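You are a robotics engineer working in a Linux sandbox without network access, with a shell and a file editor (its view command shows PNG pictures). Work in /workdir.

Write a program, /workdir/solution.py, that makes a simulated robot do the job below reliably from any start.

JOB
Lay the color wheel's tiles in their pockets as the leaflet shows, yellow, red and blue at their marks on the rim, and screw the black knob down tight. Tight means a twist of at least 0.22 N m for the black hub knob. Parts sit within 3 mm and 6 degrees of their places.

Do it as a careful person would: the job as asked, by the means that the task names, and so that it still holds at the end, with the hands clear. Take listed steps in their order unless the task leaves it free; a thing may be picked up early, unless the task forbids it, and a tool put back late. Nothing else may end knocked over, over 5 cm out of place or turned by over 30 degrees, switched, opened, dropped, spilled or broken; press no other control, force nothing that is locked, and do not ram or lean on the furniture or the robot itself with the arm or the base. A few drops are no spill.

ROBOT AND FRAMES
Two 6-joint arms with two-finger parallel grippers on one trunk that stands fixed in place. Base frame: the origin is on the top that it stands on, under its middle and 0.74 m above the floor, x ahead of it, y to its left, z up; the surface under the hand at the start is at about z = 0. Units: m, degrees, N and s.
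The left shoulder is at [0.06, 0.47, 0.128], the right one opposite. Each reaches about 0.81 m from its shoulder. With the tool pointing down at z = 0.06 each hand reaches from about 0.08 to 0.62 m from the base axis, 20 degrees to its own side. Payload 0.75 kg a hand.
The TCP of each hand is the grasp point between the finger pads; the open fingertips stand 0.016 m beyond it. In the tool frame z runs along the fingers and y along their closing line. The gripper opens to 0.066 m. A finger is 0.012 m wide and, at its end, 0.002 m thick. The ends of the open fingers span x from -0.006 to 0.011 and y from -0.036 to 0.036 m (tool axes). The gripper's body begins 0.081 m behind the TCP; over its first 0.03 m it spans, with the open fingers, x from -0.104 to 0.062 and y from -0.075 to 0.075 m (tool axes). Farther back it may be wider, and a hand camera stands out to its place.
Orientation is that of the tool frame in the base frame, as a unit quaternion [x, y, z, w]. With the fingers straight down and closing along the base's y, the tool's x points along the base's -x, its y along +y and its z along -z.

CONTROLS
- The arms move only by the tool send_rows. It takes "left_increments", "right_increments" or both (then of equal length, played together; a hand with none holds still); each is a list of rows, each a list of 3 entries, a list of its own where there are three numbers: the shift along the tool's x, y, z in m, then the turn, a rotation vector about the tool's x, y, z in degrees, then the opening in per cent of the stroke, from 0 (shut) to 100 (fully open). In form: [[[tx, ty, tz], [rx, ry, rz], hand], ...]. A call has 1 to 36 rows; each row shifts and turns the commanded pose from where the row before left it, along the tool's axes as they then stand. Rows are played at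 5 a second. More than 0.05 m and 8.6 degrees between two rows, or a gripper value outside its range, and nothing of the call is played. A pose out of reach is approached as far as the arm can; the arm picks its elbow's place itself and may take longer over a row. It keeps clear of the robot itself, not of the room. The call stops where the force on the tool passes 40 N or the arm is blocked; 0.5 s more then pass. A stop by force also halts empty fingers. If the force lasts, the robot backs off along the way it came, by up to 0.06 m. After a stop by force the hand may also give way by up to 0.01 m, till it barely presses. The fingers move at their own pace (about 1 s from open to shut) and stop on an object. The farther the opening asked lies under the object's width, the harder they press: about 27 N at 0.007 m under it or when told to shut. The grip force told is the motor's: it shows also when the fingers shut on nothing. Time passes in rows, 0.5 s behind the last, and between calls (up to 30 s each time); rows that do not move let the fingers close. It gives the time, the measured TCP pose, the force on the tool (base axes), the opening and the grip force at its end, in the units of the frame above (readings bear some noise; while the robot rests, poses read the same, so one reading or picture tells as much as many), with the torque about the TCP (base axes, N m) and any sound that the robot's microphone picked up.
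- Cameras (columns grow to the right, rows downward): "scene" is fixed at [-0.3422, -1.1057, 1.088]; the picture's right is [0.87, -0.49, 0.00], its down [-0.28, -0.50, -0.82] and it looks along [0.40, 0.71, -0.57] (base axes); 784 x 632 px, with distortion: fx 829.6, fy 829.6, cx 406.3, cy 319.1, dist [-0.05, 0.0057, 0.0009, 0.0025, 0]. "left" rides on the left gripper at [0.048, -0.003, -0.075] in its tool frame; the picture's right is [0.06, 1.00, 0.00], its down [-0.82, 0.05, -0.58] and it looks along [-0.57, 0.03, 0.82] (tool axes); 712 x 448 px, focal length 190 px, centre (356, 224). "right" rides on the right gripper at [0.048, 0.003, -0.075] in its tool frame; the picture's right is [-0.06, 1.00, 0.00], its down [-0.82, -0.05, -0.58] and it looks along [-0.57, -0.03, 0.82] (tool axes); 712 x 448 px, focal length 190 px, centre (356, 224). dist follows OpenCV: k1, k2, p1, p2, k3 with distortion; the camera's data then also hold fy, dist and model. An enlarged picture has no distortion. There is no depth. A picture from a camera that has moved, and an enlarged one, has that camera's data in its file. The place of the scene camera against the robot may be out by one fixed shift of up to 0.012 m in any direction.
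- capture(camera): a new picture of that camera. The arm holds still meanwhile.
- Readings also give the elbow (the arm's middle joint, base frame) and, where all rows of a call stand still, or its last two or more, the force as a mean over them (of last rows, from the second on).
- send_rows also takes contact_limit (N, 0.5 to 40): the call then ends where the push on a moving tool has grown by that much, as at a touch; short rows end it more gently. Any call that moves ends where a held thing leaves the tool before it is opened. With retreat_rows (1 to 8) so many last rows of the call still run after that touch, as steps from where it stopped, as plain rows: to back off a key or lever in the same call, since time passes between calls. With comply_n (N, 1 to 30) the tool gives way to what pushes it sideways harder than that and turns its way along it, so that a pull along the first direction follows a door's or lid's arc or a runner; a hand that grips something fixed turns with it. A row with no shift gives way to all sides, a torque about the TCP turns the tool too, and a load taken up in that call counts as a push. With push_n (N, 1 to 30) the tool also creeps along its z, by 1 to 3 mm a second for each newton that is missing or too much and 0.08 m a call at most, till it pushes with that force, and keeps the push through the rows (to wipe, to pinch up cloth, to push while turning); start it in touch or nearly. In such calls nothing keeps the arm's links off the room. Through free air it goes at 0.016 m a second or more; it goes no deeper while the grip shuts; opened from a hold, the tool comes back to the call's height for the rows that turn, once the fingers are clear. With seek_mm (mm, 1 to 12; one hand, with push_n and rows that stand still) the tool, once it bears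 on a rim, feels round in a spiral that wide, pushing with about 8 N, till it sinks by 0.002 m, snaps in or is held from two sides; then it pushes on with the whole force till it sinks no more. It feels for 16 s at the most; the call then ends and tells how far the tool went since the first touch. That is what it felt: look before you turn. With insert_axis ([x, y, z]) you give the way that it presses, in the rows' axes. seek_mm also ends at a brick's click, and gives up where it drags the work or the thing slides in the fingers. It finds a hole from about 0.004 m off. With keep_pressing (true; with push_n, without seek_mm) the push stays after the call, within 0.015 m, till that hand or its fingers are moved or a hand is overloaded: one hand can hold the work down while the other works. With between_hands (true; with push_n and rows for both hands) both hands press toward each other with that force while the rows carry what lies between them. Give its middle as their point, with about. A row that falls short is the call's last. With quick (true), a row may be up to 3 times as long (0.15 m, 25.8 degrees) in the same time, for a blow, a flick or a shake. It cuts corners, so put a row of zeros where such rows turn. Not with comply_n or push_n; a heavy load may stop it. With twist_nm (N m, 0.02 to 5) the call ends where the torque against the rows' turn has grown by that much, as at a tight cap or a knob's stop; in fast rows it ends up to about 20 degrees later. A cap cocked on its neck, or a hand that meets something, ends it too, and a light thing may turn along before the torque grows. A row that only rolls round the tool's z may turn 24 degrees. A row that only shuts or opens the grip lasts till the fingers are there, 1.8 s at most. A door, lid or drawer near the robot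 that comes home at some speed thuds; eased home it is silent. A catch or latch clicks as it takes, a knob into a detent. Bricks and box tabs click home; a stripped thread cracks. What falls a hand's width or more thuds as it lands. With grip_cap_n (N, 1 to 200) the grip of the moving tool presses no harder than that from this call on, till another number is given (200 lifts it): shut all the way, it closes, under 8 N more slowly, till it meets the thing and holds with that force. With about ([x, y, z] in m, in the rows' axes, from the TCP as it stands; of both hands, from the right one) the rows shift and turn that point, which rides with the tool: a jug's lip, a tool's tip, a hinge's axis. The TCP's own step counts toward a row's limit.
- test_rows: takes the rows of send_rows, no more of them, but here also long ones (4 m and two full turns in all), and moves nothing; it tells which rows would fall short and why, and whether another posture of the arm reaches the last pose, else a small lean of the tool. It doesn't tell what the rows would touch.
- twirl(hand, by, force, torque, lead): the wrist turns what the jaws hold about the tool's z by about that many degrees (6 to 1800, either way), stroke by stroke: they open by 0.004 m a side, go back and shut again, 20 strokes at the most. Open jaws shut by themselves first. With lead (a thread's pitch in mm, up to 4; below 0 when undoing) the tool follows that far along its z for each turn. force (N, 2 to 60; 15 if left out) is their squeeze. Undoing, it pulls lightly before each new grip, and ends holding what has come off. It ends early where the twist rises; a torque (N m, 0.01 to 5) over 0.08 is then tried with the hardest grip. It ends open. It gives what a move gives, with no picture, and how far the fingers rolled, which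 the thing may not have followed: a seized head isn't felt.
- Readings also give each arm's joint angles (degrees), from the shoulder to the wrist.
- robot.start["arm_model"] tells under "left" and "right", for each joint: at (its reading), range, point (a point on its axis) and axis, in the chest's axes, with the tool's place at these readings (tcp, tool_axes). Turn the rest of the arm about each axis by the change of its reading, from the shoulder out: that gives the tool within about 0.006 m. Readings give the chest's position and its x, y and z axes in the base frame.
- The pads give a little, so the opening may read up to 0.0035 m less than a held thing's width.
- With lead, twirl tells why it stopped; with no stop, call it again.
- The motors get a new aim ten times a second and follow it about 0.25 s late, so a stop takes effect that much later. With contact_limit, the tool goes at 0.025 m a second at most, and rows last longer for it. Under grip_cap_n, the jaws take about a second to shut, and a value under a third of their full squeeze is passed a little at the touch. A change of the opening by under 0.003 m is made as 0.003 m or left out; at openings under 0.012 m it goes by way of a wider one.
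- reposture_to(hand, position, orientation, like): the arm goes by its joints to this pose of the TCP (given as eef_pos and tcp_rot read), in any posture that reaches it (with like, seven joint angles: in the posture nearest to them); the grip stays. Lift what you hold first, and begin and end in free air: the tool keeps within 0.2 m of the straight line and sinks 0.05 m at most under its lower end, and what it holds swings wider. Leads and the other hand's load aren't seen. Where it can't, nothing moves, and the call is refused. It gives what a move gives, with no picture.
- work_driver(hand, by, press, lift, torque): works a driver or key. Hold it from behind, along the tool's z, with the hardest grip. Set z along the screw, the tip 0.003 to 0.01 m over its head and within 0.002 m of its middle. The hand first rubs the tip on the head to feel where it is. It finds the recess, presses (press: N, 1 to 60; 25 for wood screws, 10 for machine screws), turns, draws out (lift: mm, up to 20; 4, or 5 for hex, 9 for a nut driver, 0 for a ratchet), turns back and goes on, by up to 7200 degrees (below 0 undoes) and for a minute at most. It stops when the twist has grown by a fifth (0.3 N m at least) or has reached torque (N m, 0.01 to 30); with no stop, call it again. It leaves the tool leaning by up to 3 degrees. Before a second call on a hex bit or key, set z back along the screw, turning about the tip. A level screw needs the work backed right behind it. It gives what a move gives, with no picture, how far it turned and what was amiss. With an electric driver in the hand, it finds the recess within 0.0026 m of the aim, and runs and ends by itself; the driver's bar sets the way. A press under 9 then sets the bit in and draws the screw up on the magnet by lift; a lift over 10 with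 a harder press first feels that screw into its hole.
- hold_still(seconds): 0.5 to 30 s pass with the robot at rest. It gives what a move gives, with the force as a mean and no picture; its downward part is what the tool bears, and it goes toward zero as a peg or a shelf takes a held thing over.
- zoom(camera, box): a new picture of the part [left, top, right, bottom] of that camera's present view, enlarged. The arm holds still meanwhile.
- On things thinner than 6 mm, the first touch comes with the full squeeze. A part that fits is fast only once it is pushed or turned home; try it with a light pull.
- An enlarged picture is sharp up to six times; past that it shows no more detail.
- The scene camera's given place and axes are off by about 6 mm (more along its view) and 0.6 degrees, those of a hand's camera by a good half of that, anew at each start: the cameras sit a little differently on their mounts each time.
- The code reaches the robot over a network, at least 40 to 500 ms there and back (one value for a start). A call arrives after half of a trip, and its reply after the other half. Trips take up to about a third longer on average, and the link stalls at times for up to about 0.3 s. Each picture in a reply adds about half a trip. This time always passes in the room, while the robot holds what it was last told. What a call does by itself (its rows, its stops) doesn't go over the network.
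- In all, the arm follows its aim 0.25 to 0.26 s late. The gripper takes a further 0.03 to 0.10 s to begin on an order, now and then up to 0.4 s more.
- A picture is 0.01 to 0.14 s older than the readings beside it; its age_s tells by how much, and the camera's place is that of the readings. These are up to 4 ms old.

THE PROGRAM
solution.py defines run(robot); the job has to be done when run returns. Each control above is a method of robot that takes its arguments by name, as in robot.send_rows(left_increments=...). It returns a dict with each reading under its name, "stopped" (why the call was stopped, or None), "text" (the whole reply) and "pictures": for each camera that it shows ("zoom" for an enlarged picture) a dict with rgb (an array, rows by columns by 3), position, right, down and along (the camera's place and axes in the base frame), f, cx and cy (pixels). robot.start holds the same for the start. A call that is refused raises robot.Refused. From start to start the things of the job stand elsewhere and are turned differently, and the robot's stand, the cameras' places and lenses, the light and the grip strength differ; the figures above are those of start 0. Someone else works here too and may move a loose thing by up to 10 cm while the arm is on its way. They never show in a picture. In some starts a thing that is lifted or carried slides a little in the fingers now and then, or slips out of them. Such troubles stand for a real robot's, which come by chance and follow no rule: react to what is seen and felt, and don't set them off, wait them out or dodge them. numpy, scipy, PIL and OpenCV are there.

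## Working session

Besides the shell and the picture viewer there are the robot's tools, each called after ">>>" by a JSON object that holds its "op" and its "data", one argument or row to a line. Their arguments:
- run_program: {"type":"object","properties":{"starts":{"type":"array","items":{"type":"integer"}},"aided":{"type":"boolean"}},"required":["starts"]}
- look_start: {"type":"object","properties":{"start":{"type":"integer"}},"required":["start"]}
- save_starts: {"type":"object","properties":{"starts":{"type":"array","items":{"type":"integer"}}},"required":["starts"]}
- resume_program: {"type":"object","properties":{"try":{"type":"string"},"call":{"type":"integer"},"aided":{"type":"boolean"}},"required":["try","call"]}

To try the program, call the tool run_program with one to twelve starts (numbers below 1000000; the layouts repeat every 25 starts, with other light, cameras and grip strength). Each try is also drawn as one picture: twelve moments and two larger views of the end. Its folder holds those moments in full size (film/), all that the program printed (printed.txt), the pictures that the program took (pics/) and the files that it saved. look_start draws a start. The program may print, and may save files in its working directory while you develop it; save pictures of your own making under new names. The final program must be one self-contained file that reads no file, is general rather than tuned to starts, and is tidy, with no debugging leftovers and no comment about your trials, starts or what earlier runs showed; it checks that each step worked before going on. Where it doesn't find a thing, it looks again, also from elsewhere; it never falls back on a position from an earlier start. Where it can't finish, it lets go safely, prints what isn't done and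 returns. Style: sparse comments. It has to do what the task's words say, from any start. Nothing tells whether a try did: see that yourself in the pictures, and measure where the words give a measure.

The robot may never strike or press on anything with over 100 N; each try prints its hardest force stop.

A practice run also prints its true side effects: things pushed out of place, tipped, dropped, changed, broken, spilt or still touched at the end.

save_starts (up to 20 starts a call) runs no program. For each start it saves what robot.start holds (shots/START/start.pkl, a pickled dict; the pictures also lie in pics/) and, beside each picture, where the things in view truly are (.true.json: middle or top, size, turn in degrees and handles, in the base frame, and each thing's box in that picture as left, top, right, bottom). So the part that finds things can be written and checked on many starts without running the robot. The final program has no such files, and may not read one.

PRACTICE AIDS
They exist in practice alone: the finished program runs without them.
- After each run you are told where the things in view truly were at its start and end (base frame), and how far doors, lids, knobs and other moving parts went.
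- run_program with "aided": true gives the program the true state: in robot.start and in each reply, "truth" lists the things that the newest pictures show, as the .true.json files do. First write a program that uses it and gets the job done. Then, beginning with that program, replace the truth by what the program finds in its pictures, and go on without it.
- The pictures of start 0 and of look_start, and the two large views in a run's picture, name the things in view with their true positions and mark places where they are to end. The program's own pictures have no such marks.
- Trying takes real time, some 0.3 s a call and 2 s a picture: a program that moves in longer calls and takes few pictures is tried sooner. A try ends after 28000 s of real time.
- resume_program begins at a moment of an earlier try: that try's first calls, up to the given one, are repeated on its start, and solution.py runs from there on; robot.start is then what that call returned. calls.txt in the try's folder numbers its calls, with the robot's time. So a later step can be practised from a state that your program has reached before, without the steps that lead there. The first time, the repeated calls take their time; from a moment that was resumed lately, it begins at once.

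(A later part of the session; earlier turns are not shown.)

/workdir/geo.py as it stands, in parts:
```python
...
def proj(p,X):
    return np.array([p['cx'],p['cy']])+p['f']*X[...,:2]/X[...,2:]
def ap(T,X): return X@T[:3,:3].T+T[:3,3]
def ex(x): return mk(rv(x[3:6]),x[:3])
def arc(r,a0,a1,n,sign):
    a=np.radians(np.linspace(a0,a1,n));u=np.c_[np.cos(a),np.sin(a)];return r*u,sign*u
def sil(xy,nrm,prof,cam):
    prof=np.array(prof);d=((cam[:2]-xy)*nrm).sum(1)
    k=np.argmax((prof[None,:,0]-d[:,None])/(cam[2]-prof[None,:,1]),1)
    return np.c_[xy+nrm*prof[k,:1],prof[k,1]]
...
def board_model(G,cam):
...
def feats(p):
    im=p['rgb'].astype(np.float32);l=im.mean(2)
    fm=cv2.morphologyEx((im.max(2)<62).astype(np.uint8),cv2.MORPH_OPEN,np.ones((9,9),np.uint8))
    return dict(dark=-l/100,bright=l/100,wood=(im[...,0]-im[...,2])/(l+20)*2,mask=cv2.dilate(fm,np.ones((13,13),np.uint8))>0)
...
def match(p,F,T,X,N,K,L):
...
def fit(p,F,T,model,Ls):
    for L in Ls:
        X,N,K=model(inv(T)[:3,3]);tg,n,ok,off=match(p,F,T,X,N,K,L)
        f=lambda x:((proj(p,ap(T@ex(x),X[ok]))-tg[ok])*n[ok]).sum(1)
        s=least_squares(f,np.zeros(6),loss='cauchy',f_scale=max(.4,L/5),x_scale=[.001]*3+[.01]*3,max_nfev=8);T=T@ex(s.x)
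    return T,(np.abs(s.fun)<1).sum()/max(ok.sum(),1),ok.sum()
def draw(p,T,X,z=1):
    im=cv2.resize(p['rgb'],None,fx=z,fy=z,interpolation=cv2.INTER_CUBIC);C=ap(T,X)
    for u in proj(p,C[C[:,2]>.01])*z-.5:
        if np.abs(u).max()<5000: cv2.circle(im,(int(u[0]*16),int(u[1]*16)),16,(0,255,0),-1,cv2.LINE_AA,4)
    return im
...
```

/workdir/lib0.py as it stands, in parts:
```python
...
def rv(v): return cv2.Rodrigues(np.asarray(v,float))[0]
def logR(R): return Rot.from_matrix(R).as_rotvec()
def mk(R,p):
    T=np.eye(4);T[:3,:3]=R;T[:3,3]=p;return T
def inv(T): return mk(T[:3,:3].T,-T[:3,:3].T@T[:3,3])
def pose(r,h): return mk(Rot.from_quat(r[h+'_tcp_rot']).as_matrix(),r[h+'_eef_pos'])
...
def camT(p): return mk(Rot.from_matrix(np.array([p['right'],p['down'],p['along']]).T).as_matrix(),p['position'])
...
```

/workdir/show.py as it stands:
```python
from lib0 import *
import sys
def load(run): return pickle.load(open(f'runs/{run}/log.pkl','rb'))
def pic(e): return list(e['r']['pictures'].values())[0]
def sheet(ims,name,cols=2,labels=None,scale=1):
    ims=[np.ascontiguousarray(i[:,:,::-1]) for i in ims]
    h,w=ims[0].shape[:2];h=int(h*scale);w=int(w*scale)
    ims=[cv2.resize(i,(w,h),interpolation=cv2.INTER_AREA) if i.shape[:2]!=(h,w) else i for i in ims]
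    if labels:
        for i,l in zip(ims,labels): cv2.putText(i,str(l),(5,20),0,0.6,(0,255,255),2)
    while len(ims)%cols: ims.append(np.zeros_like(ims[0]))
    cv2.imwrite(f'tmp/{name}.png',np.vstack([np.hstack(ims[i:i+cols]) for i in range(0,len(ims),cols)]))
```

View /workdir/tmp/a.png

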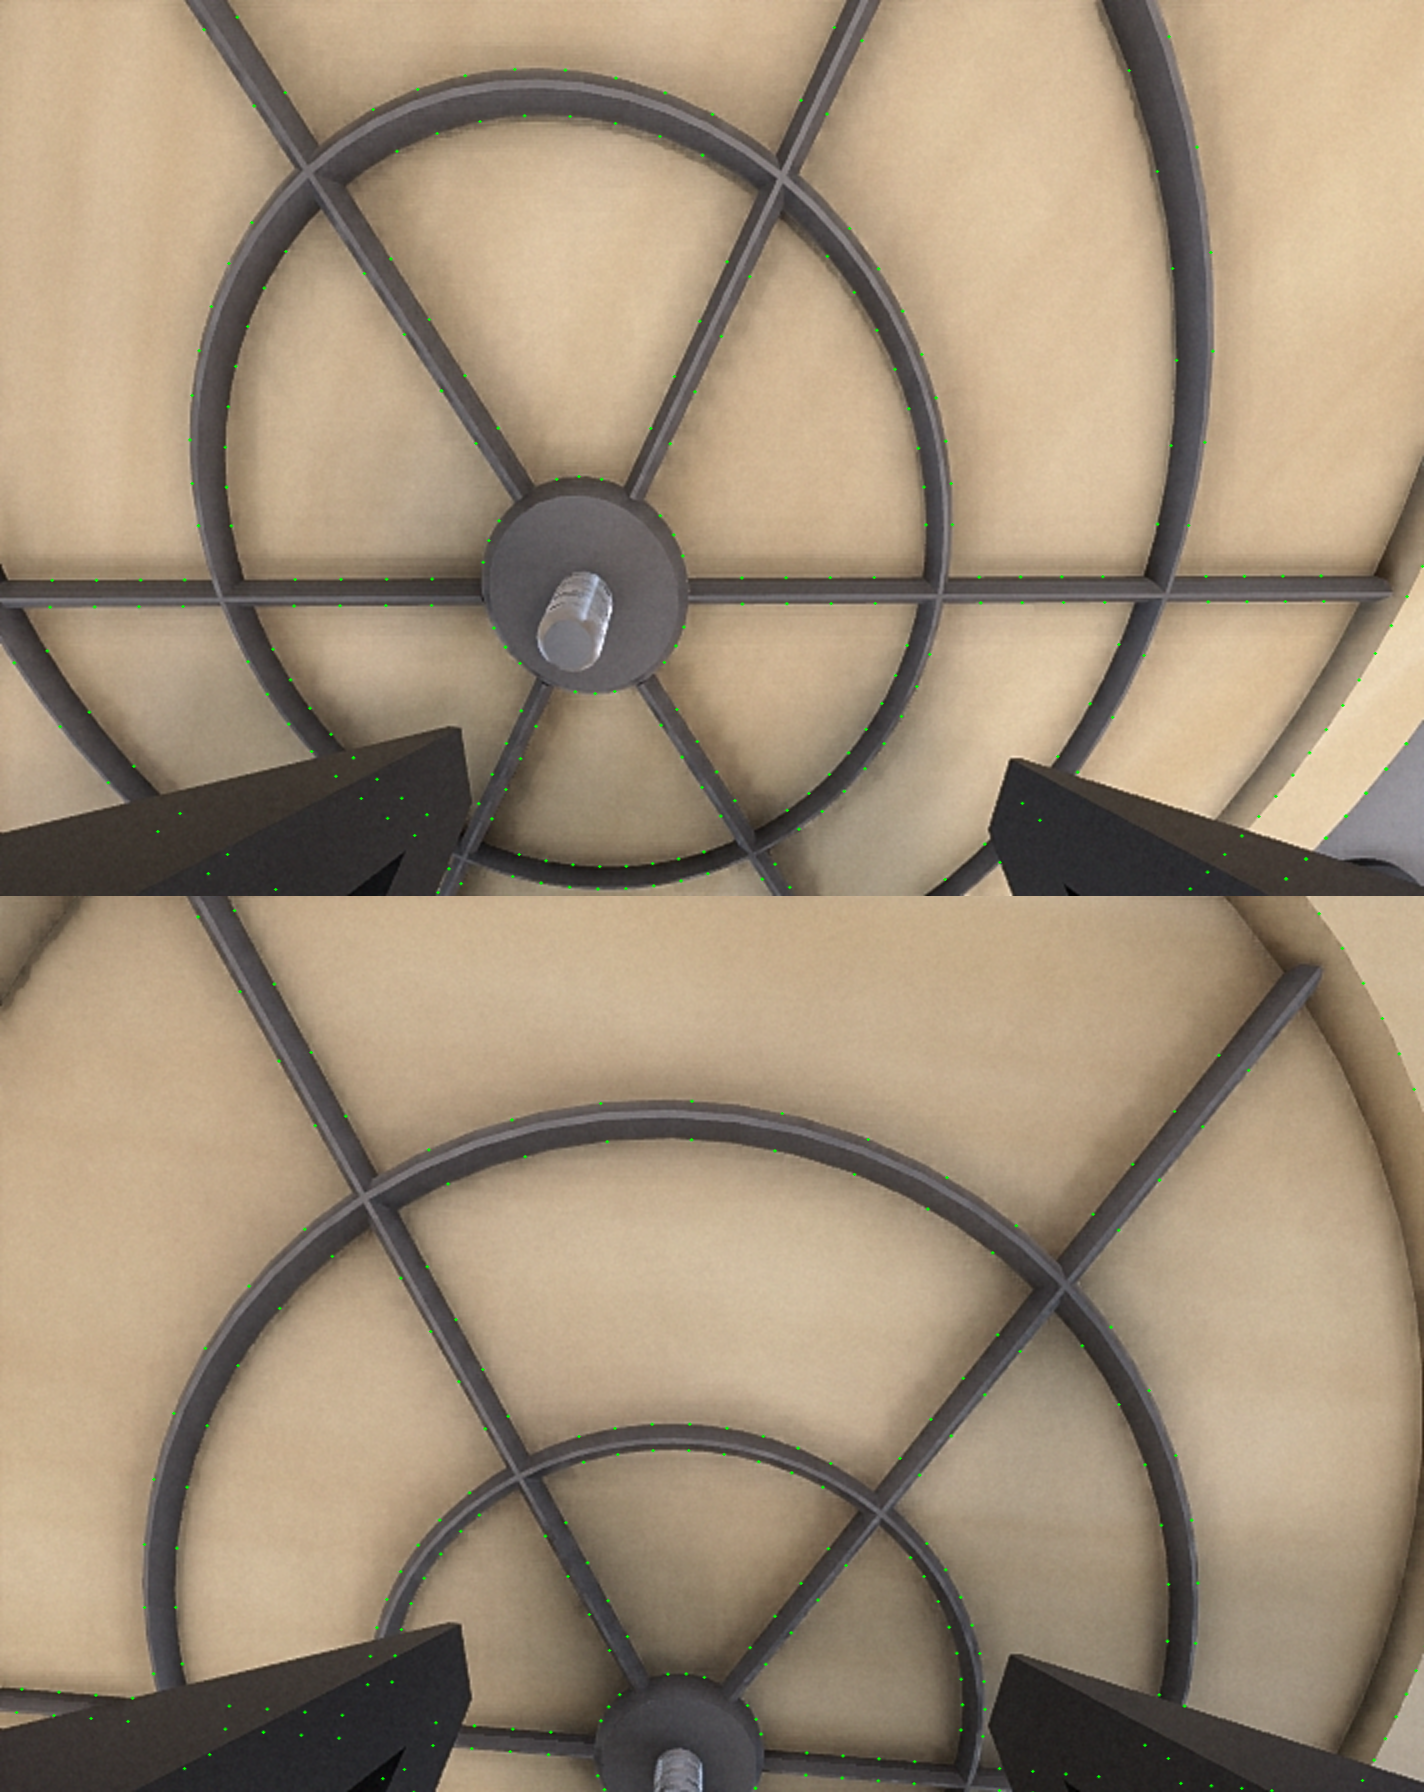

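```bash
cd /workdir; cat >> geo.py <<'E'
def tile_outline(ri,ro,g,n=14):
    xy=[];nr=[]
    for r,sg,m in((ro,1,n),(ri,-1,max(4,int(n*ri/ro)))):
        a=30-np.degrees(np.arcsin(g/r))-np.degrees(.0015/r);p,q=arc(r,-a,a,m,sg);xy.append(p);nr.append(q)
    for sg in(1,-1):
        a=np.radians(30*sg);e=np.array([np.cos(a),np.sin(a)]);t=sg*np.array([-e[1],e[0]])
        rr=np.linspace(ri+.002,ro-.002,10);xy.append(rr[:,None]*e-g*t);nr.append(np.tile(t,(10,1)))
    return np.vstack(xy),np.vstack(nr)
E
cat > ana5.py <<'E'
from geo import *
st,log=load('008_start7')
from scipy.optimize._numdiff import approx_derivative
def model(G,cam):
    xy,n=tile_outline(G['ri'],G['ro'],G['g'],24)
    X=sil(xy,n,[(0,0),(0,G['h']-G['b']),(-G['b'],G['h'])],cam)
    near=X[:,2]<.001
    X2=np.c_[xy-n*G['b']*.3,np.full(len(xy),G['h']-G['b']*.3)]
    return np.vstack([X,X2]),np.tile(np.c_[n,0*n[:,0]],(2,1)),np.array(['col']*len(X)+['bright' if k else 'none' for k in near])
ims=[]
for I,c,yaw,G in (([71,74,77],[.363,.352],-98,dict(ri=.054,ro=.084,rp=.069)),([80,83,86],[.349,.488],-90,dict(ri=.088,ro=.12,rp=.104)),([89,92,95],[.27,.483],178,dict(ri=.016,ro=.05,rp=.035))):
    G.update(g=.002,h=.008,b=.0005)
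    mid=(G['ro']+G['ri']*np.cos(np.radians(30)-np.arcsin(.002/G['ri'])))/2
    W=mk(rv([0,0,np.radians(yaw+90)]),[*c,0])@mk(np.eye(3),[-mid,0,0]);V=[]
    for i in I:
        p=pic(log[i]);Tt=pose(log[i-2]['r'],'left');C=mk(rv(np.radians([-.5,1.1,2.7]))@Tt[:3,:3],Tt[:3,3]+[0,0,-.012])@inv(Tt)@camT(p)
        T=inv(C)@W;F=feats(p);im=p['rgb'].astype(np.float32)
        u=proj(p,ap(T,np.array([G['rp'],0,.008]))).astype(int);col=im[u[1],u[0]];col=col-col.mean();col/=np.linalg.norm(col)
        F['col']=(im@col/(im.mean(2)+20)).astype(np.float32);F['none']=F['col']*0;F['bright']=F['bright']*2
        best=None
        for k in range(8):
            x=np.random.normal(size=6)*[.003,.003,0,0,0,.02]*(k>0)
            t=fit(p,F,T@ex(x),lambda c:tuple(a[:len(a)//2] for a in model(G,c)),[30,20,12,8,4,3])
            if best is None or t[1]*t[2]>best[1]*best[2]:best=t
        V.append([p,F,best[0],i,Tt])
    keys=['ri','g','h']
    for L in (6,5,4,3,3):
        M=[match(p,F,T,*model(G,inv(T)[:3,3]),L) for p,F,T,j,_ in V]
        def f(x):
            g=dict(G);g.update({k:G[k]+x[i] for i,k in enumerate(keys)});r=[]
            for v,((p,F,T,j,_),(tg,n,ok,_)) in enumerate(zip(V,M)):
                T=T@ex(x[len(keys)+6*v:][:6]);X=model(g,inv(T)[:3,3])[0]
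                r.append(((proj(p,ap(T,X[ok]))-tg[ok])*n[ok]).sum(1))
            return np.concatenate(r+[x[:len(keys)]*300])
        x=np.zeros(len(keys)+18)
        for it in range(3):
            r=f(x);J=approx_derivative(f,x,method='2-point',abs_step=1e-6);w=1/(1+(r/.7)**2)
            x-=np.linalg.solve(J.T@(J*w[:,None]),J.T@(w*r))
        G.update({k:G[k]+x[i] for i,k in enumerate(keys)})
        for v in range(len(V)): V[v][2]=V[v][2]@ex(x[len(keys)+6*v:][:6])
    print({k:round(float(v)*1000,2) for k,v in G.items()},np.median(np.abs(r)))
    for p,F,T,j,Tt in V:
        E=W@inv(T)@inv(camT(p))@Tt;print(j,(E-Tt)[:3,3]*1000,np.degrees(logR(E[:3,:3]@Tt[:3,:3].T)))
        xy,_=arc(.006,0,345,24,1);xy=xy+[G['rp'],0]
        X=np.vstack([model(G,inv(T)[:3,3])[0],np.c_[xy,np.full(24,.023)],np.c_[xy,np.full(24,G['h'])][::2]])
        im=draw(p,T,X,2);u=(proj(p,ap(T,np.array([G['rp'],0,.012])))*2).astype(int);u=np.clip(u,[310,250],[1424-310,896-250])
        ims.append(im[u[1]-250:u[1]+250,u[0]-310:u[0]+310])
sheet(ims,'a',3)
E
time python3 ana5.py
```

```text
{'ri': 54.23, 'ro': 84.0, 'rp': 69.0, 'g': 2.41, 'h': 8.58, 'b': 0.5} 0.16984637493889188
71 [ 2.1732 -1.291  -7.2227] [-0.8185  0.8189  3.409 ]
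74 [ 1.9982 -3.0977 -3.6465] [0.1439 2.9515 3.2175]
77 [-2.3937 -3.4133 -6.0194] [0.1256 0.3846 3.7335]
{'ri': 86.64, 'ro': 120.0, 'rp': 104.0, 'g': 1.15, 'h': 7.9, 'b': 0.5} 0.14147334183775107
80 [-9.114  -0.3151  0.6371] [-1.4794 -7.1554  3.596 ]
83 [-0.8269 -3.1713 -6.8572] [-0.8966 -1.1959  2.3811]
86 [-5.3018 -2.3505 -2.6331] [ 0.4226 -1.778   3.0813]
{'ri': 15.11, 'ro': 50.0, 'rp': 35.0, 'g': 1.47, 'h': 8.36, 'b': 0.5} 0.22786967966992447
89 [ 2.5257 -1.6207 -4.6619] [-2.7546  2.3462  2.6727]
92 [ 0.5415 -3.4447 -4.6217] [-0.8501  0.9015  2.8022]
95 [-2.3741 -2.9009 -5.7025] [-1.3069  0.3049  2.7996]
real	0m2.649s
user	0m2.659s
sys	0m0.152s
```

View /workdir/tmp/a.png

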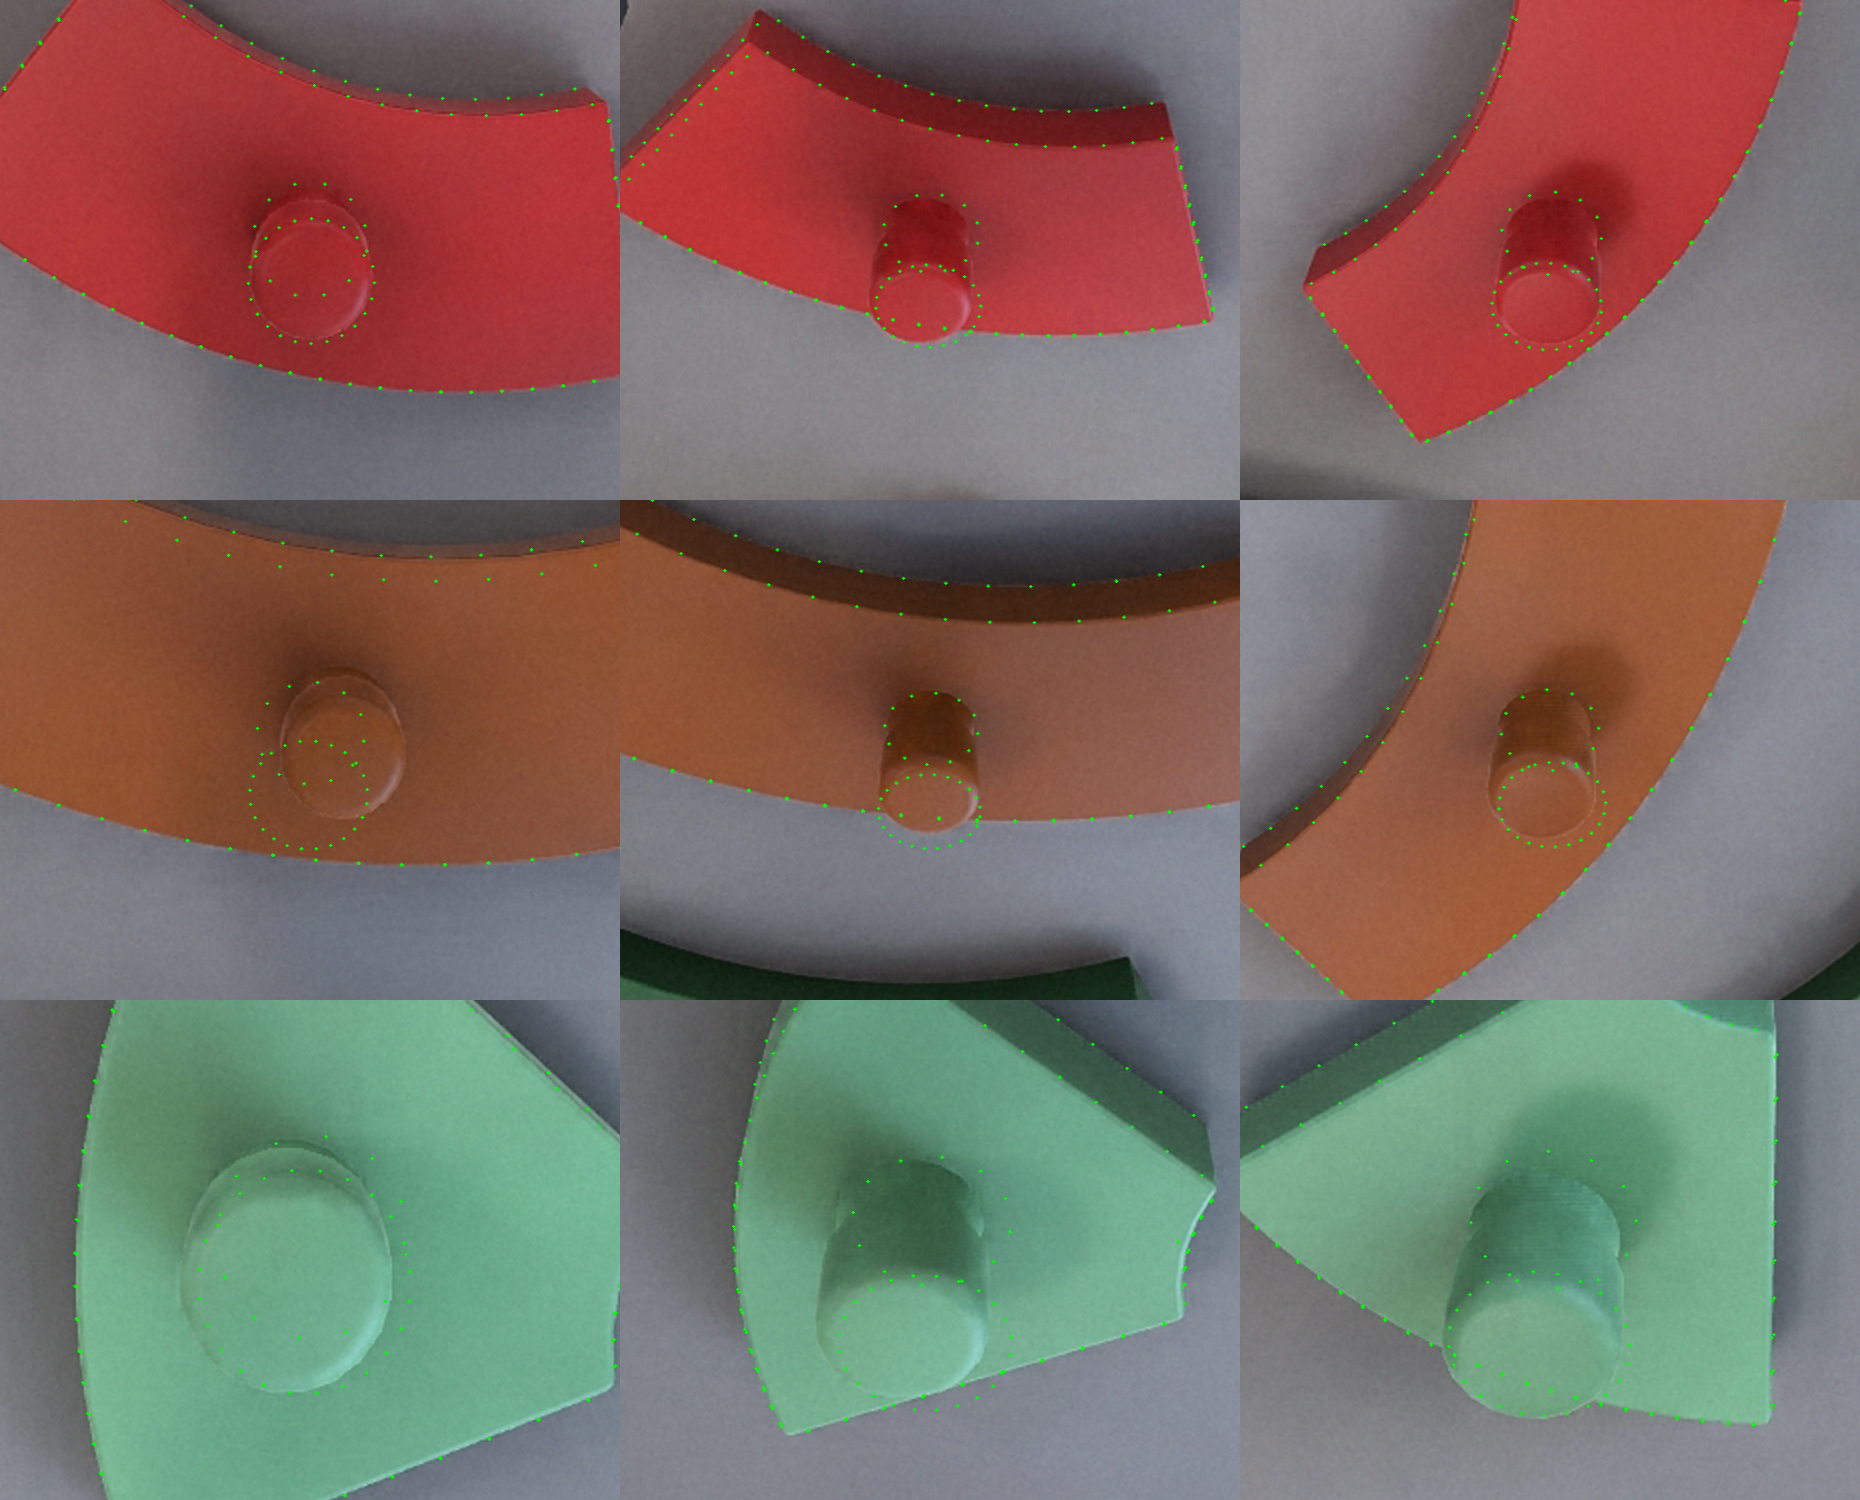

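```bash
cd /workdir; cat > ana6.py <<'E'
from geo import *
st,log=load('008_start7')
G,V=pickle.load(open('tmp/G.pkl','rb'));V={j:T for T,j in V}
G=dict(w=.0015,w2=.0003,hf=.014,h1=.0168,h2=.0188,r1=.052,r2=.086,rh=.015,hh1=.0175,hh=.0202,ch=.002,H=.02,rin=.1218)
B=mk(np.eye(3),[.38,.145,0]);ims=[]
for i in (52,55,63,60):
    p=pic(log[i]);F=feats(p);Tt=pose(log[i-1 if i!=52 else 49]['r'],'left');C=mk(rv(np.radians([-.5,1.1,2.7]))@Tt[:3,:3],Tt[:3,3]+[0,0,-.012])@inv(Tt)@camT(p)
    T,q,n=fit(p,F,inv(C)@B,lambda c:board_model(G,c),[8,6,4,3,2,2]);print(q,n)
    E=B@inv(T)@inv(camT(p))@Tt;print((E-Tt)[:3,3]*1000,np.degrees(logR(E[:3,:3]@Tt[:3,:3].T)))
    z=pic(log[i+1]);X=[board_model(G,inv(T)[:3,3])[0]]
    for r,h in((.004,.0215),(.003,.041),(.004,.0385)):
        xy,_=arc(r,0,345,24,1);X.append(np.c_[xy,np.full(24,h)])
    ims.append(draw(z,T,np.vstack(X),1.3));V[i]=T
sheet(ims,'a',2)
pickle.dump(V,open('tmp/V.pkl','wb'))
E
time python3 ana6.py
```

```text
0.9192982456140351 570
[  1.7866  -0.6213 -11.1904] [-0.4611  1.1105  2.757 ]
0.918580375782881 479
[  5.5136   2.5676 -10.5381] [-1.3139  0.9633  2.9672]
0.882640586797066 409
[ -2.502   -0.7449 -11.3142] [-0.0986  0.8689  3.0454]
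0.8024691358024691 405
[ -2.2874  -0.4853 -11.2076] [-0.1206  0.8866  2.9235]
real	0m0.725s
user	0m0.828s
sys	0m0.085s
```

View /workdir/tmp/a.png

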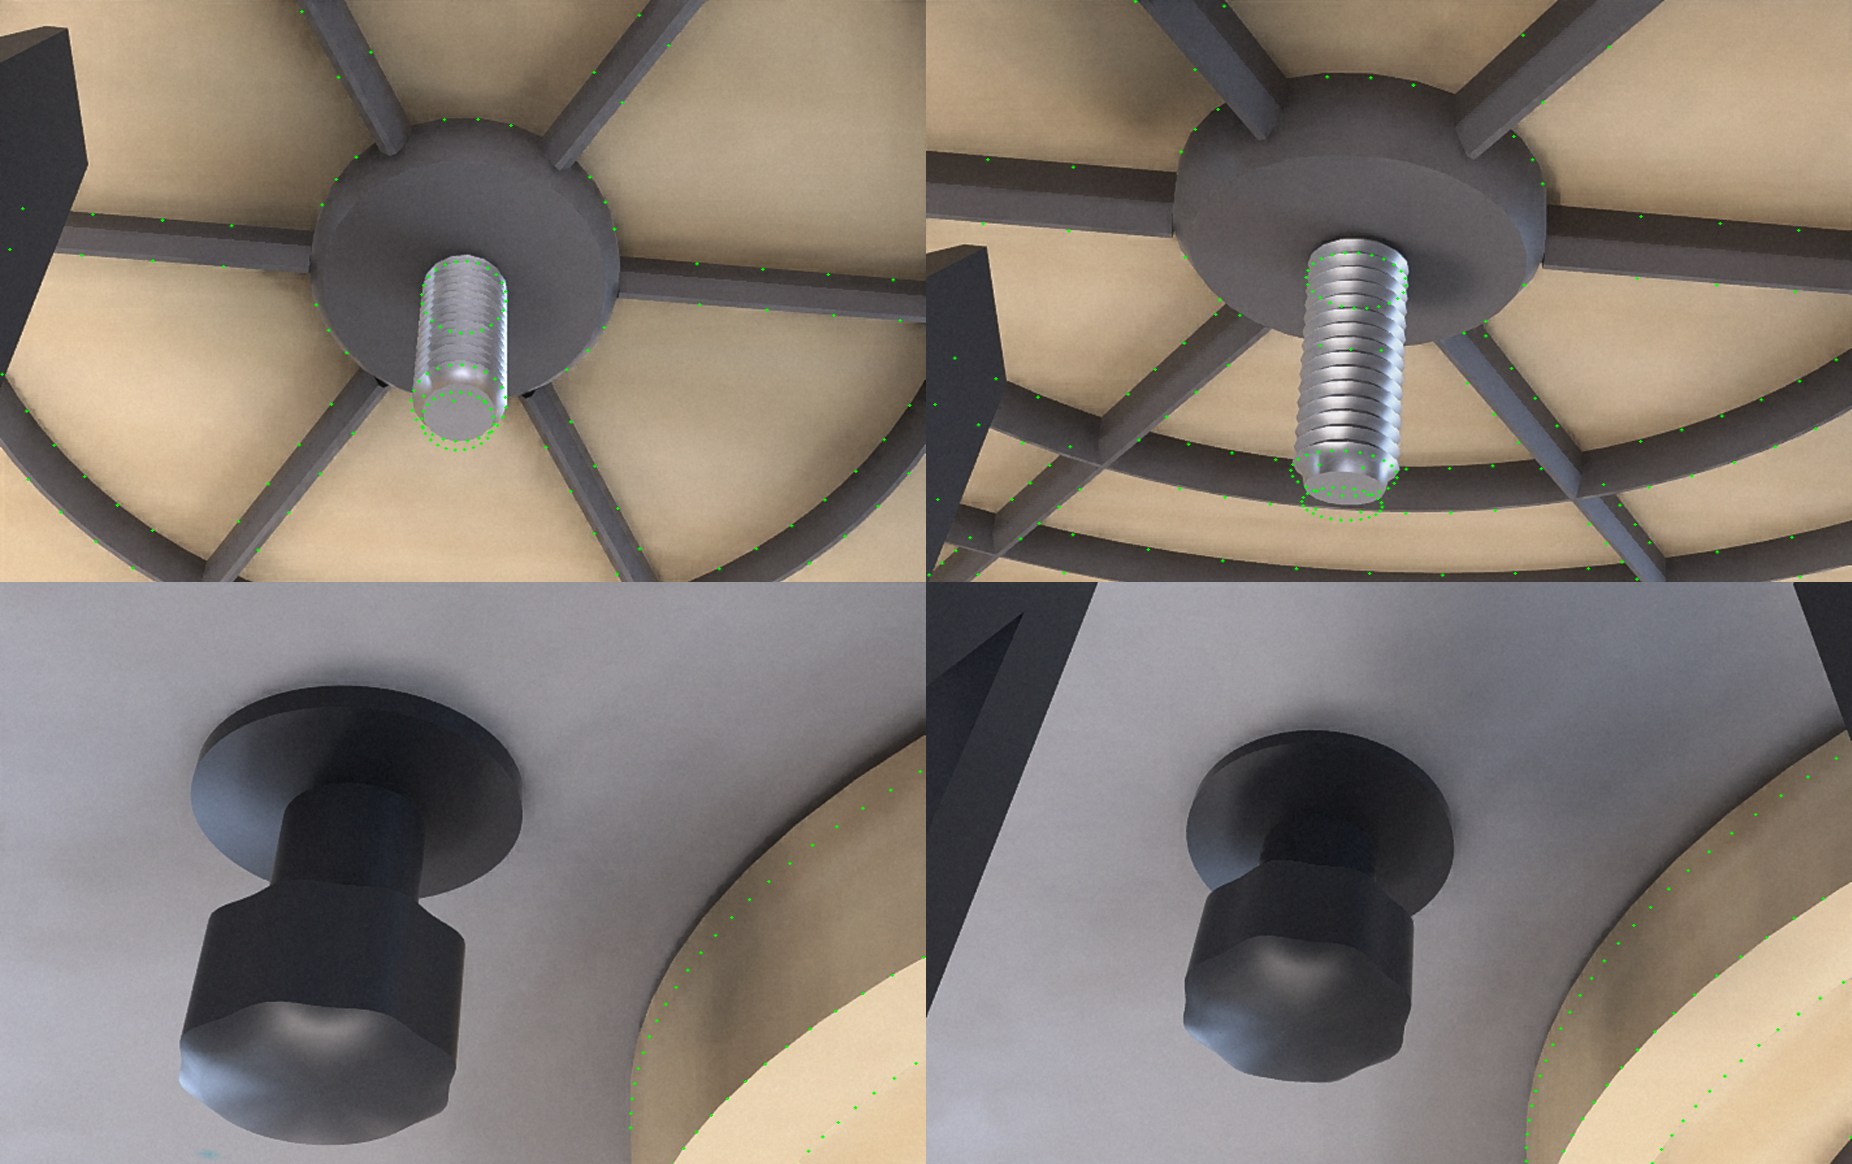

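```bash
cd /workdir; cat > ana7.py <<'E'
from geo import *
st,log=load('008_start7')
G=dict(w=.0015,w2=.0003,hf=.020,h1=.0228,h2=.0248,r1=.052,r2=.086,rh=.015,hh1=.0235,hh=.0262,ch=.002,H=.026,rin=.1218)
B=mk(np.eye(3),[.38,.145,0]);ims=[];V={};Z=[]
for i in (60,63,66):
    p=pic(log[i]);F=feats(p);Tt=pose(log[i-1]['r'],'left');C=mk(rv(np.radians([-.3,1.,2.9]))@Tt[:3,:3],Tt[:3,3]+[-.002,0,-.005])@inv(Tt)@camT(p)
    T,q,n=fit(p,F,inv(C)@B,lambda c:board_model(G,c),[8,6,4,3,2,2]);print(q,n)
    E=B@inv(T)@inv(camT(p))@Tt;print((E-Tt)[:3,3]*1000,np.degrees(logR(E[:3,:3]@Tt[:3,:3].T)))
    Z.append((pic(log[i+1]),T))
for (z,T),uv in zip(Z,([303,114],[275,80],[315,106])):
    d=np.r_[(np.array(uv)-[z['cx'],z['cy']])/z['f'],1];C=inv(T);d=C[:3,:3]@d;P=C[:3,3]-d*C[2,3]/d[2];print(P)
    F=feats(z);F['mask'][:]=False
    dd=d[:2]/np.linalg.norm(d[:2]) if abs(d[2])<.95*np.linalg.norm(d) else np.array([0,-1.])
    c=np.array([-.183,.0]) if len(ims)==0 else c
    X=[board_model(G,inv(T)[:3,3])[0]]
    if len(ims)==0: c=P[:2]+dd*.02;print(c)
    for r,h in((.020,0),(.020,.003),(.010,.003),(.016,.024),(.016,.040)):
        xy,_=arc(r,0,350,36,1);X.append(np.c_[xy+c,np.full(36,h)])
    z=dict(z);z['rgb']=((z['rgb']/255.)**.6*255).astype(np.uint8)
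    ims.append(draw(z,T,np.vstack(X),1.3))
sheet(ims,'a',2)
E
time python3 ana7.py
```

```text
0.8501228501228502 407
[-2.5946 -0.532  -4.9898] [-0.0799  0.9061  2.9658]
0.8843373493975903 415
[-2.7848 -0.6501 -5.1702] [-0.0849  0.8792  3.0619]
0.8938271604938272 405
[-1.8879 -0.6179 -4.6681] [-0.1347  0.973   2.7713]
[-0.1968  0.0093  0.    ]
[-0.1916 -0.01  ]
[-0.1965  0.0094 -0.    ]
[-0.1979  0.0092  0.    ]
real	0m0.851s
user	0m0.915s
sys	0m0.103s
```

View /workdir/tmp/a.png

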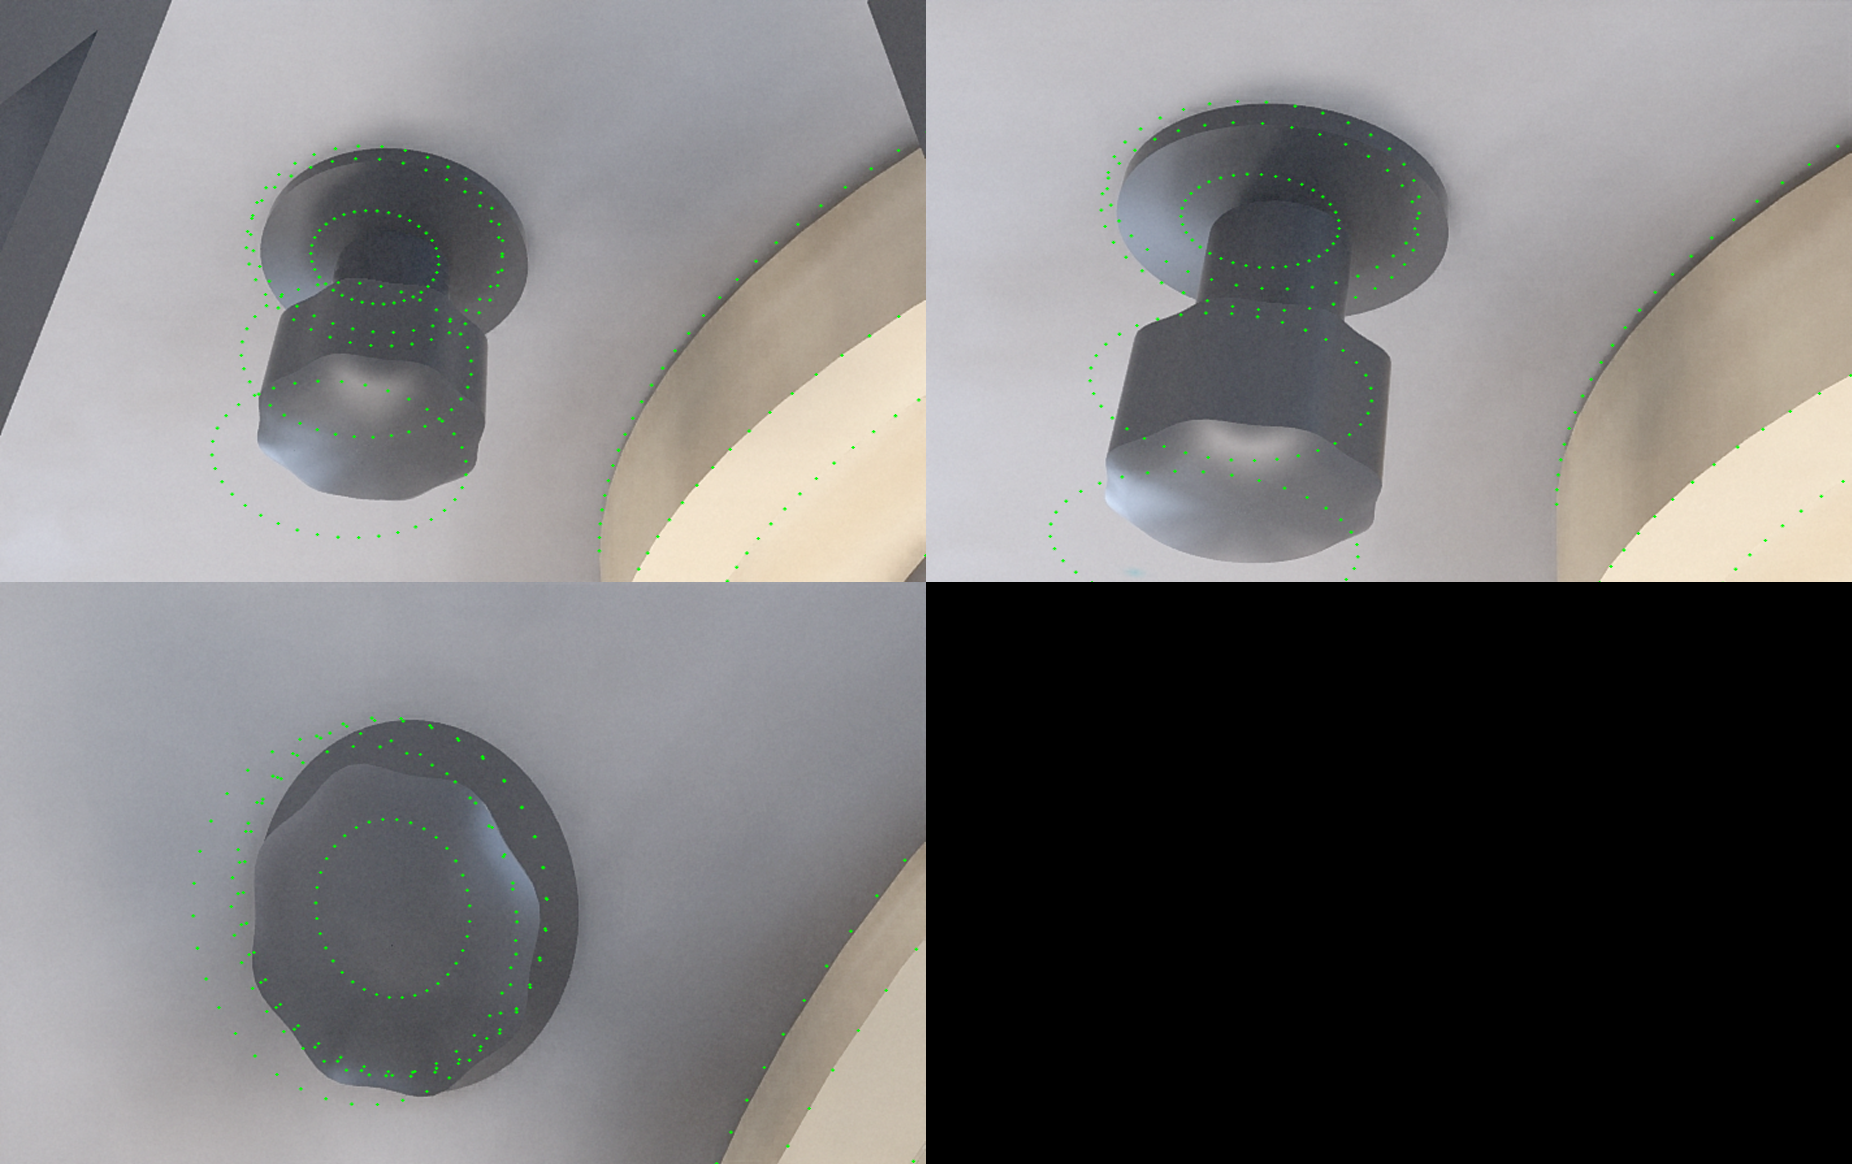

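```bash
cd /workdir; cat >> ana7.py <<'E'
from scipy.optimize import minimize
def rend(z,T,x):
    cx,cy,rf,tf,rn,rh,a,ph,z0,z1=x;m=np.zeros((448,712),np.uint8)
    th=np.radians(np.arange(0,360,5));u=np.c_[np.cos(th),np.sin(th)]
    for r,h0,h1 in((rf+0*th,0,tf),(rn+0*th,0,z0),(rh+a*np.cos(8*th+ph),z0,z1)):
        A,B_=[np.round((proj(z,ap(T,np.c_[u*r[:,None]+[cx,cy],h+0*th]/1000))-.5)*16).astype(np.int32) for h in(h0,h1)]
        cv2.fillPoly(m,[A],255,8,4);cv2.fillPoly(m,[B_],255,8,4)
        for i in range(72): cv2.fillConvexPoly(m,np.array([A[i-1],A[i],B_[i],B_[i-1]]),255,8,4)
    return cv2.GaussianBlur(m,(0,0),1.5)/255.
M=[]
for z,T in Z:
    g=z['rgb'].mean(2);e=cv2.Canny(cv2.GaussianBlur(g.astype(np.uint8),(0,0),1),10,30)
    m0=rend(z,T,[-189.3,-10.7,21,3,9,14.5,.5,0,21,35]);gc=np.full(g.shape,cv2.GC_BGD,np.uint8)
    gc[cv2.dilate((m0>.5).astype(np.uint8),np.ones((31,31)))>0]=cv2.GC_PR_BGD;gc[m0>.5]=cv2.GC_PR_FGD;gc[cv2.erode((m0>.5).astype(np.uint8),np.ones((25,25)))>0]=cv2.GC_FGD
    cv2.grabCut(z['rgb'],gc,None,np.zeros((1,65)),np.zeros((1,65)),3,cv2.GC_INIT_WITH_MASK);M.append(cv2.GaussianBlur((gc&1).astype(np.float32),(0,0),1.5))
best=None
for ph in(0,2,4):
    f=lambda x:np.concatenate([(rend(z,T,x)-m)[::3,::3].ravel() for (z,T),m in zip(Z,M)])
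    x=np.array([-189.3,-10.7,21,3,9,14.5,.5,ph,21,35])
    for it in range(10):
        r=f(x);J=np.array([(f(x+.15*e)-f(x-.15*e))/.3 for e in np.eye(10)]).T;x=x-np.linalg.lstsq(J,r)[0]
    print(x,(r**2).sum())
sheet([np.dstack([m*255,rend(z,T,x)*255,z['rgb'][...,2]]).astype(np.uint8) for (z,T),m in zip(Z,M)],'a',2)
ims=[]
for s in range(12):
    d=pickle.load(open(f'shots/{s}/start.pkl','rb'))
    for h in('left','right'):
        ims.append(cv2.resize(d['pictures'][h]['rgb'][160:240,260:460],None,fx=2,fy=2))
        if s<4: print(h,(inv(pose(d,h))@camT(d['pictures'][h]))[:3].ravel())
sheet(ims,'b',4)
E
time python3 ana7.py
```

```text
0.8501228501228502 407
[-2.5946 -0.532  -4.9898] [-0.0799  0.9061  2.9658]
0.8843373493975903 415
[-2.7848 -0.6501 -5.1702] [-0.0849  0.8792  3.0619]
0.8938271604938272 405
[-1.8879 -0.6179 -4.6681] [-0.1347  0.973   2.7713]
[-0.1968  0.0093  0.    ]
[-0.1916 -0.01  ]
[-0.1965  0.0094 -0.    ]
[-0.1979  0.0092  0.    ]
[-188.428    -9.778    20.8961    3.1037    8.7831   14.7578    0.5725    0.6788   20.9732   34.474 ] 65.31471683894634
[-188.4311   -9.7673   20.8875    3.1081    8.7868   14.7688    0.5618    0.6676   20.9847   34.4776] 64.5560049554334
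[-188.4338   -9.7762   20.8924    3.0913    8.8625   14.7514   -0.5742    3.8395   20.9613   34.484 ] 66.91426413173848
left [ 0.0588 -0.8165 -0.5743  0.0485  0.9983  0.0482  0.0337 -0.002   0.0002 -0.5753  0.8179 -0.0749]
right [-0.0595 -0.8171 -0.5734  0.0467  0.9982 -0.049  -0.0339  0.0025 -0.0004 -0.5744  0.8186 -0.0751]
left [ 0.0605 -0.8163 -0.5745  0.0476  0.9982  0.0494  0.0349 -0.0027 -0.0001 -0.5755  0.8178 -0.075 ]
right [-0.0589 -0.8168 -0.5739  0.0479  0.9983 -0.0481 -0.0341  0.002   0.0003 -0.5749  0.8182 -0.0748]
left [ 0.0608 -0.816  -0.5748  0.0473  0.9981  0.0509  0.0334 -0.0035  0.002  -0.5758  0.8176 -0.0745]
right [-0.0571 -0.8168 -0.5741  0.0489  0.9984 -0.0463 -0.0335  0.0027  0.0008 -0.5751  0.8181 -0.0754]
left [ 0.0604 -0.816  -0.5749  0.0478  0.9982  0.0488  0.0356 -0.0037 -0.001  -0.576   0.8175 -0.0748]
right [-0.0596 -0.8157 -0.5754  0.0488  0.9982 -0.0491 -0.0337  0.003  -0.0008 -0.5764  0.8172 -0.0748]
real	0m5.274s
user	0m8.385s
sys	0m0.281s
```

View /workdir/tmp/b.png

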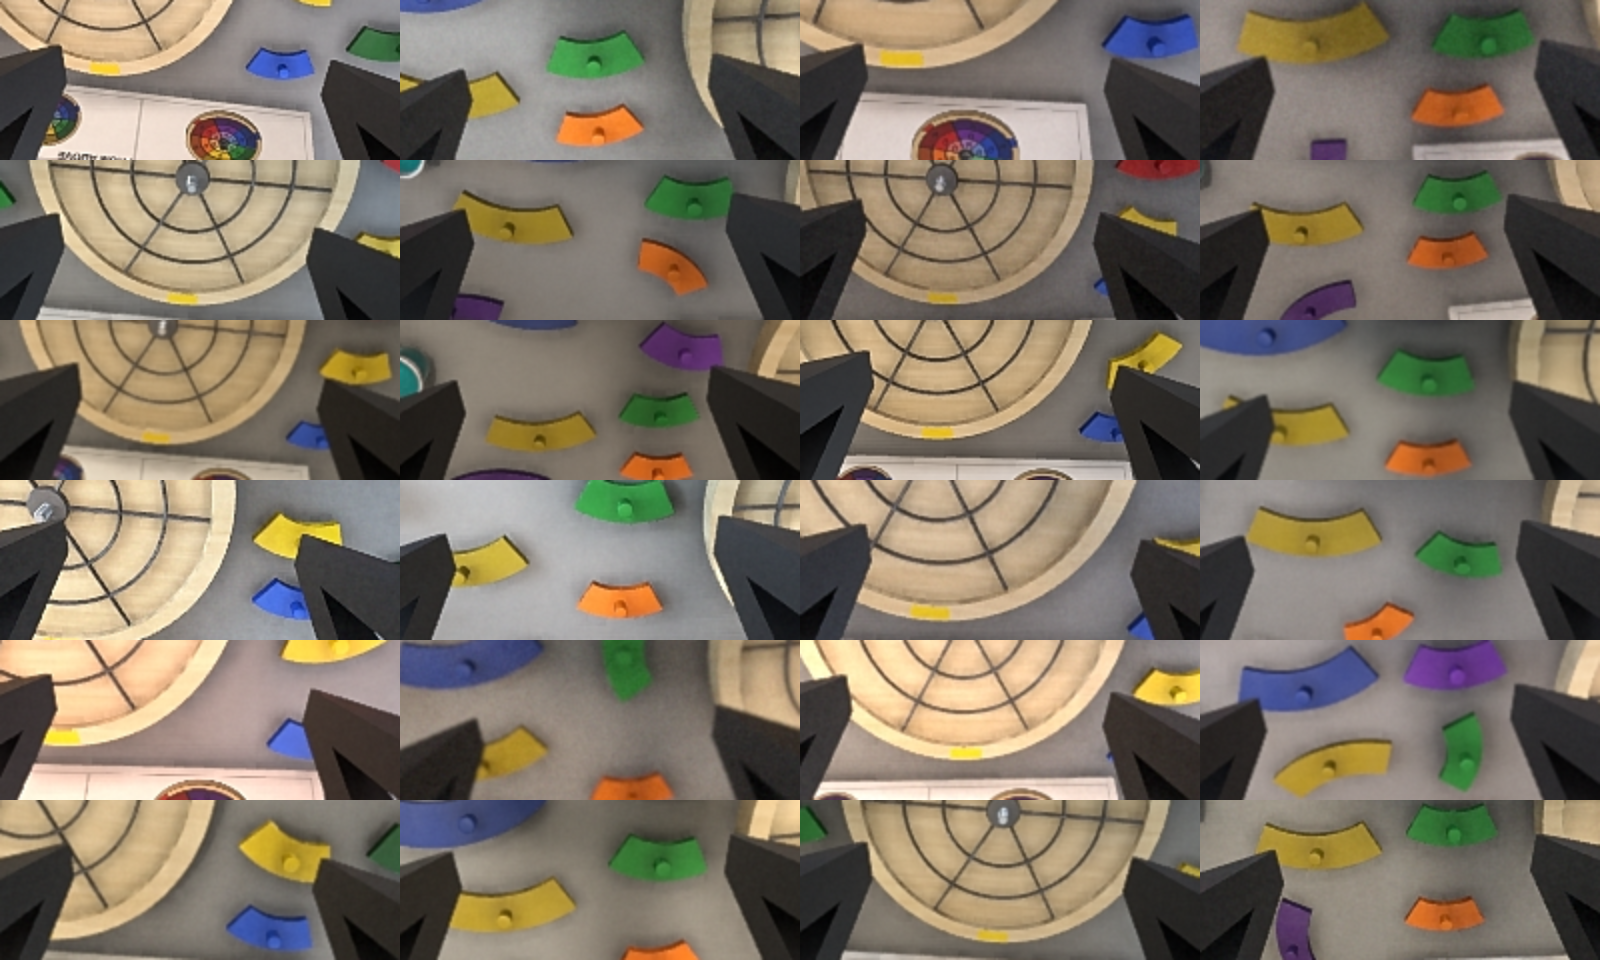

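```bash
cd /workdir; python3 - <<'E'
from show import *
st,log=load('008_start7')
ims=[]
for i in (4,10,13):
    im=((pic(log[i])['rgb']/255.)**.55*255).astype(np.uint8)[160:]
    im=cv2.resize(im,None,fx=2.5,fy=2.5,interpolation=cv2.INTER_CUBIC);print(log[i-1]['r']['left_width'])
    ims.append(im)
sheet(ims[:2],'a',1)
E
```

```text
0.0661
0.0259
0.0129
```

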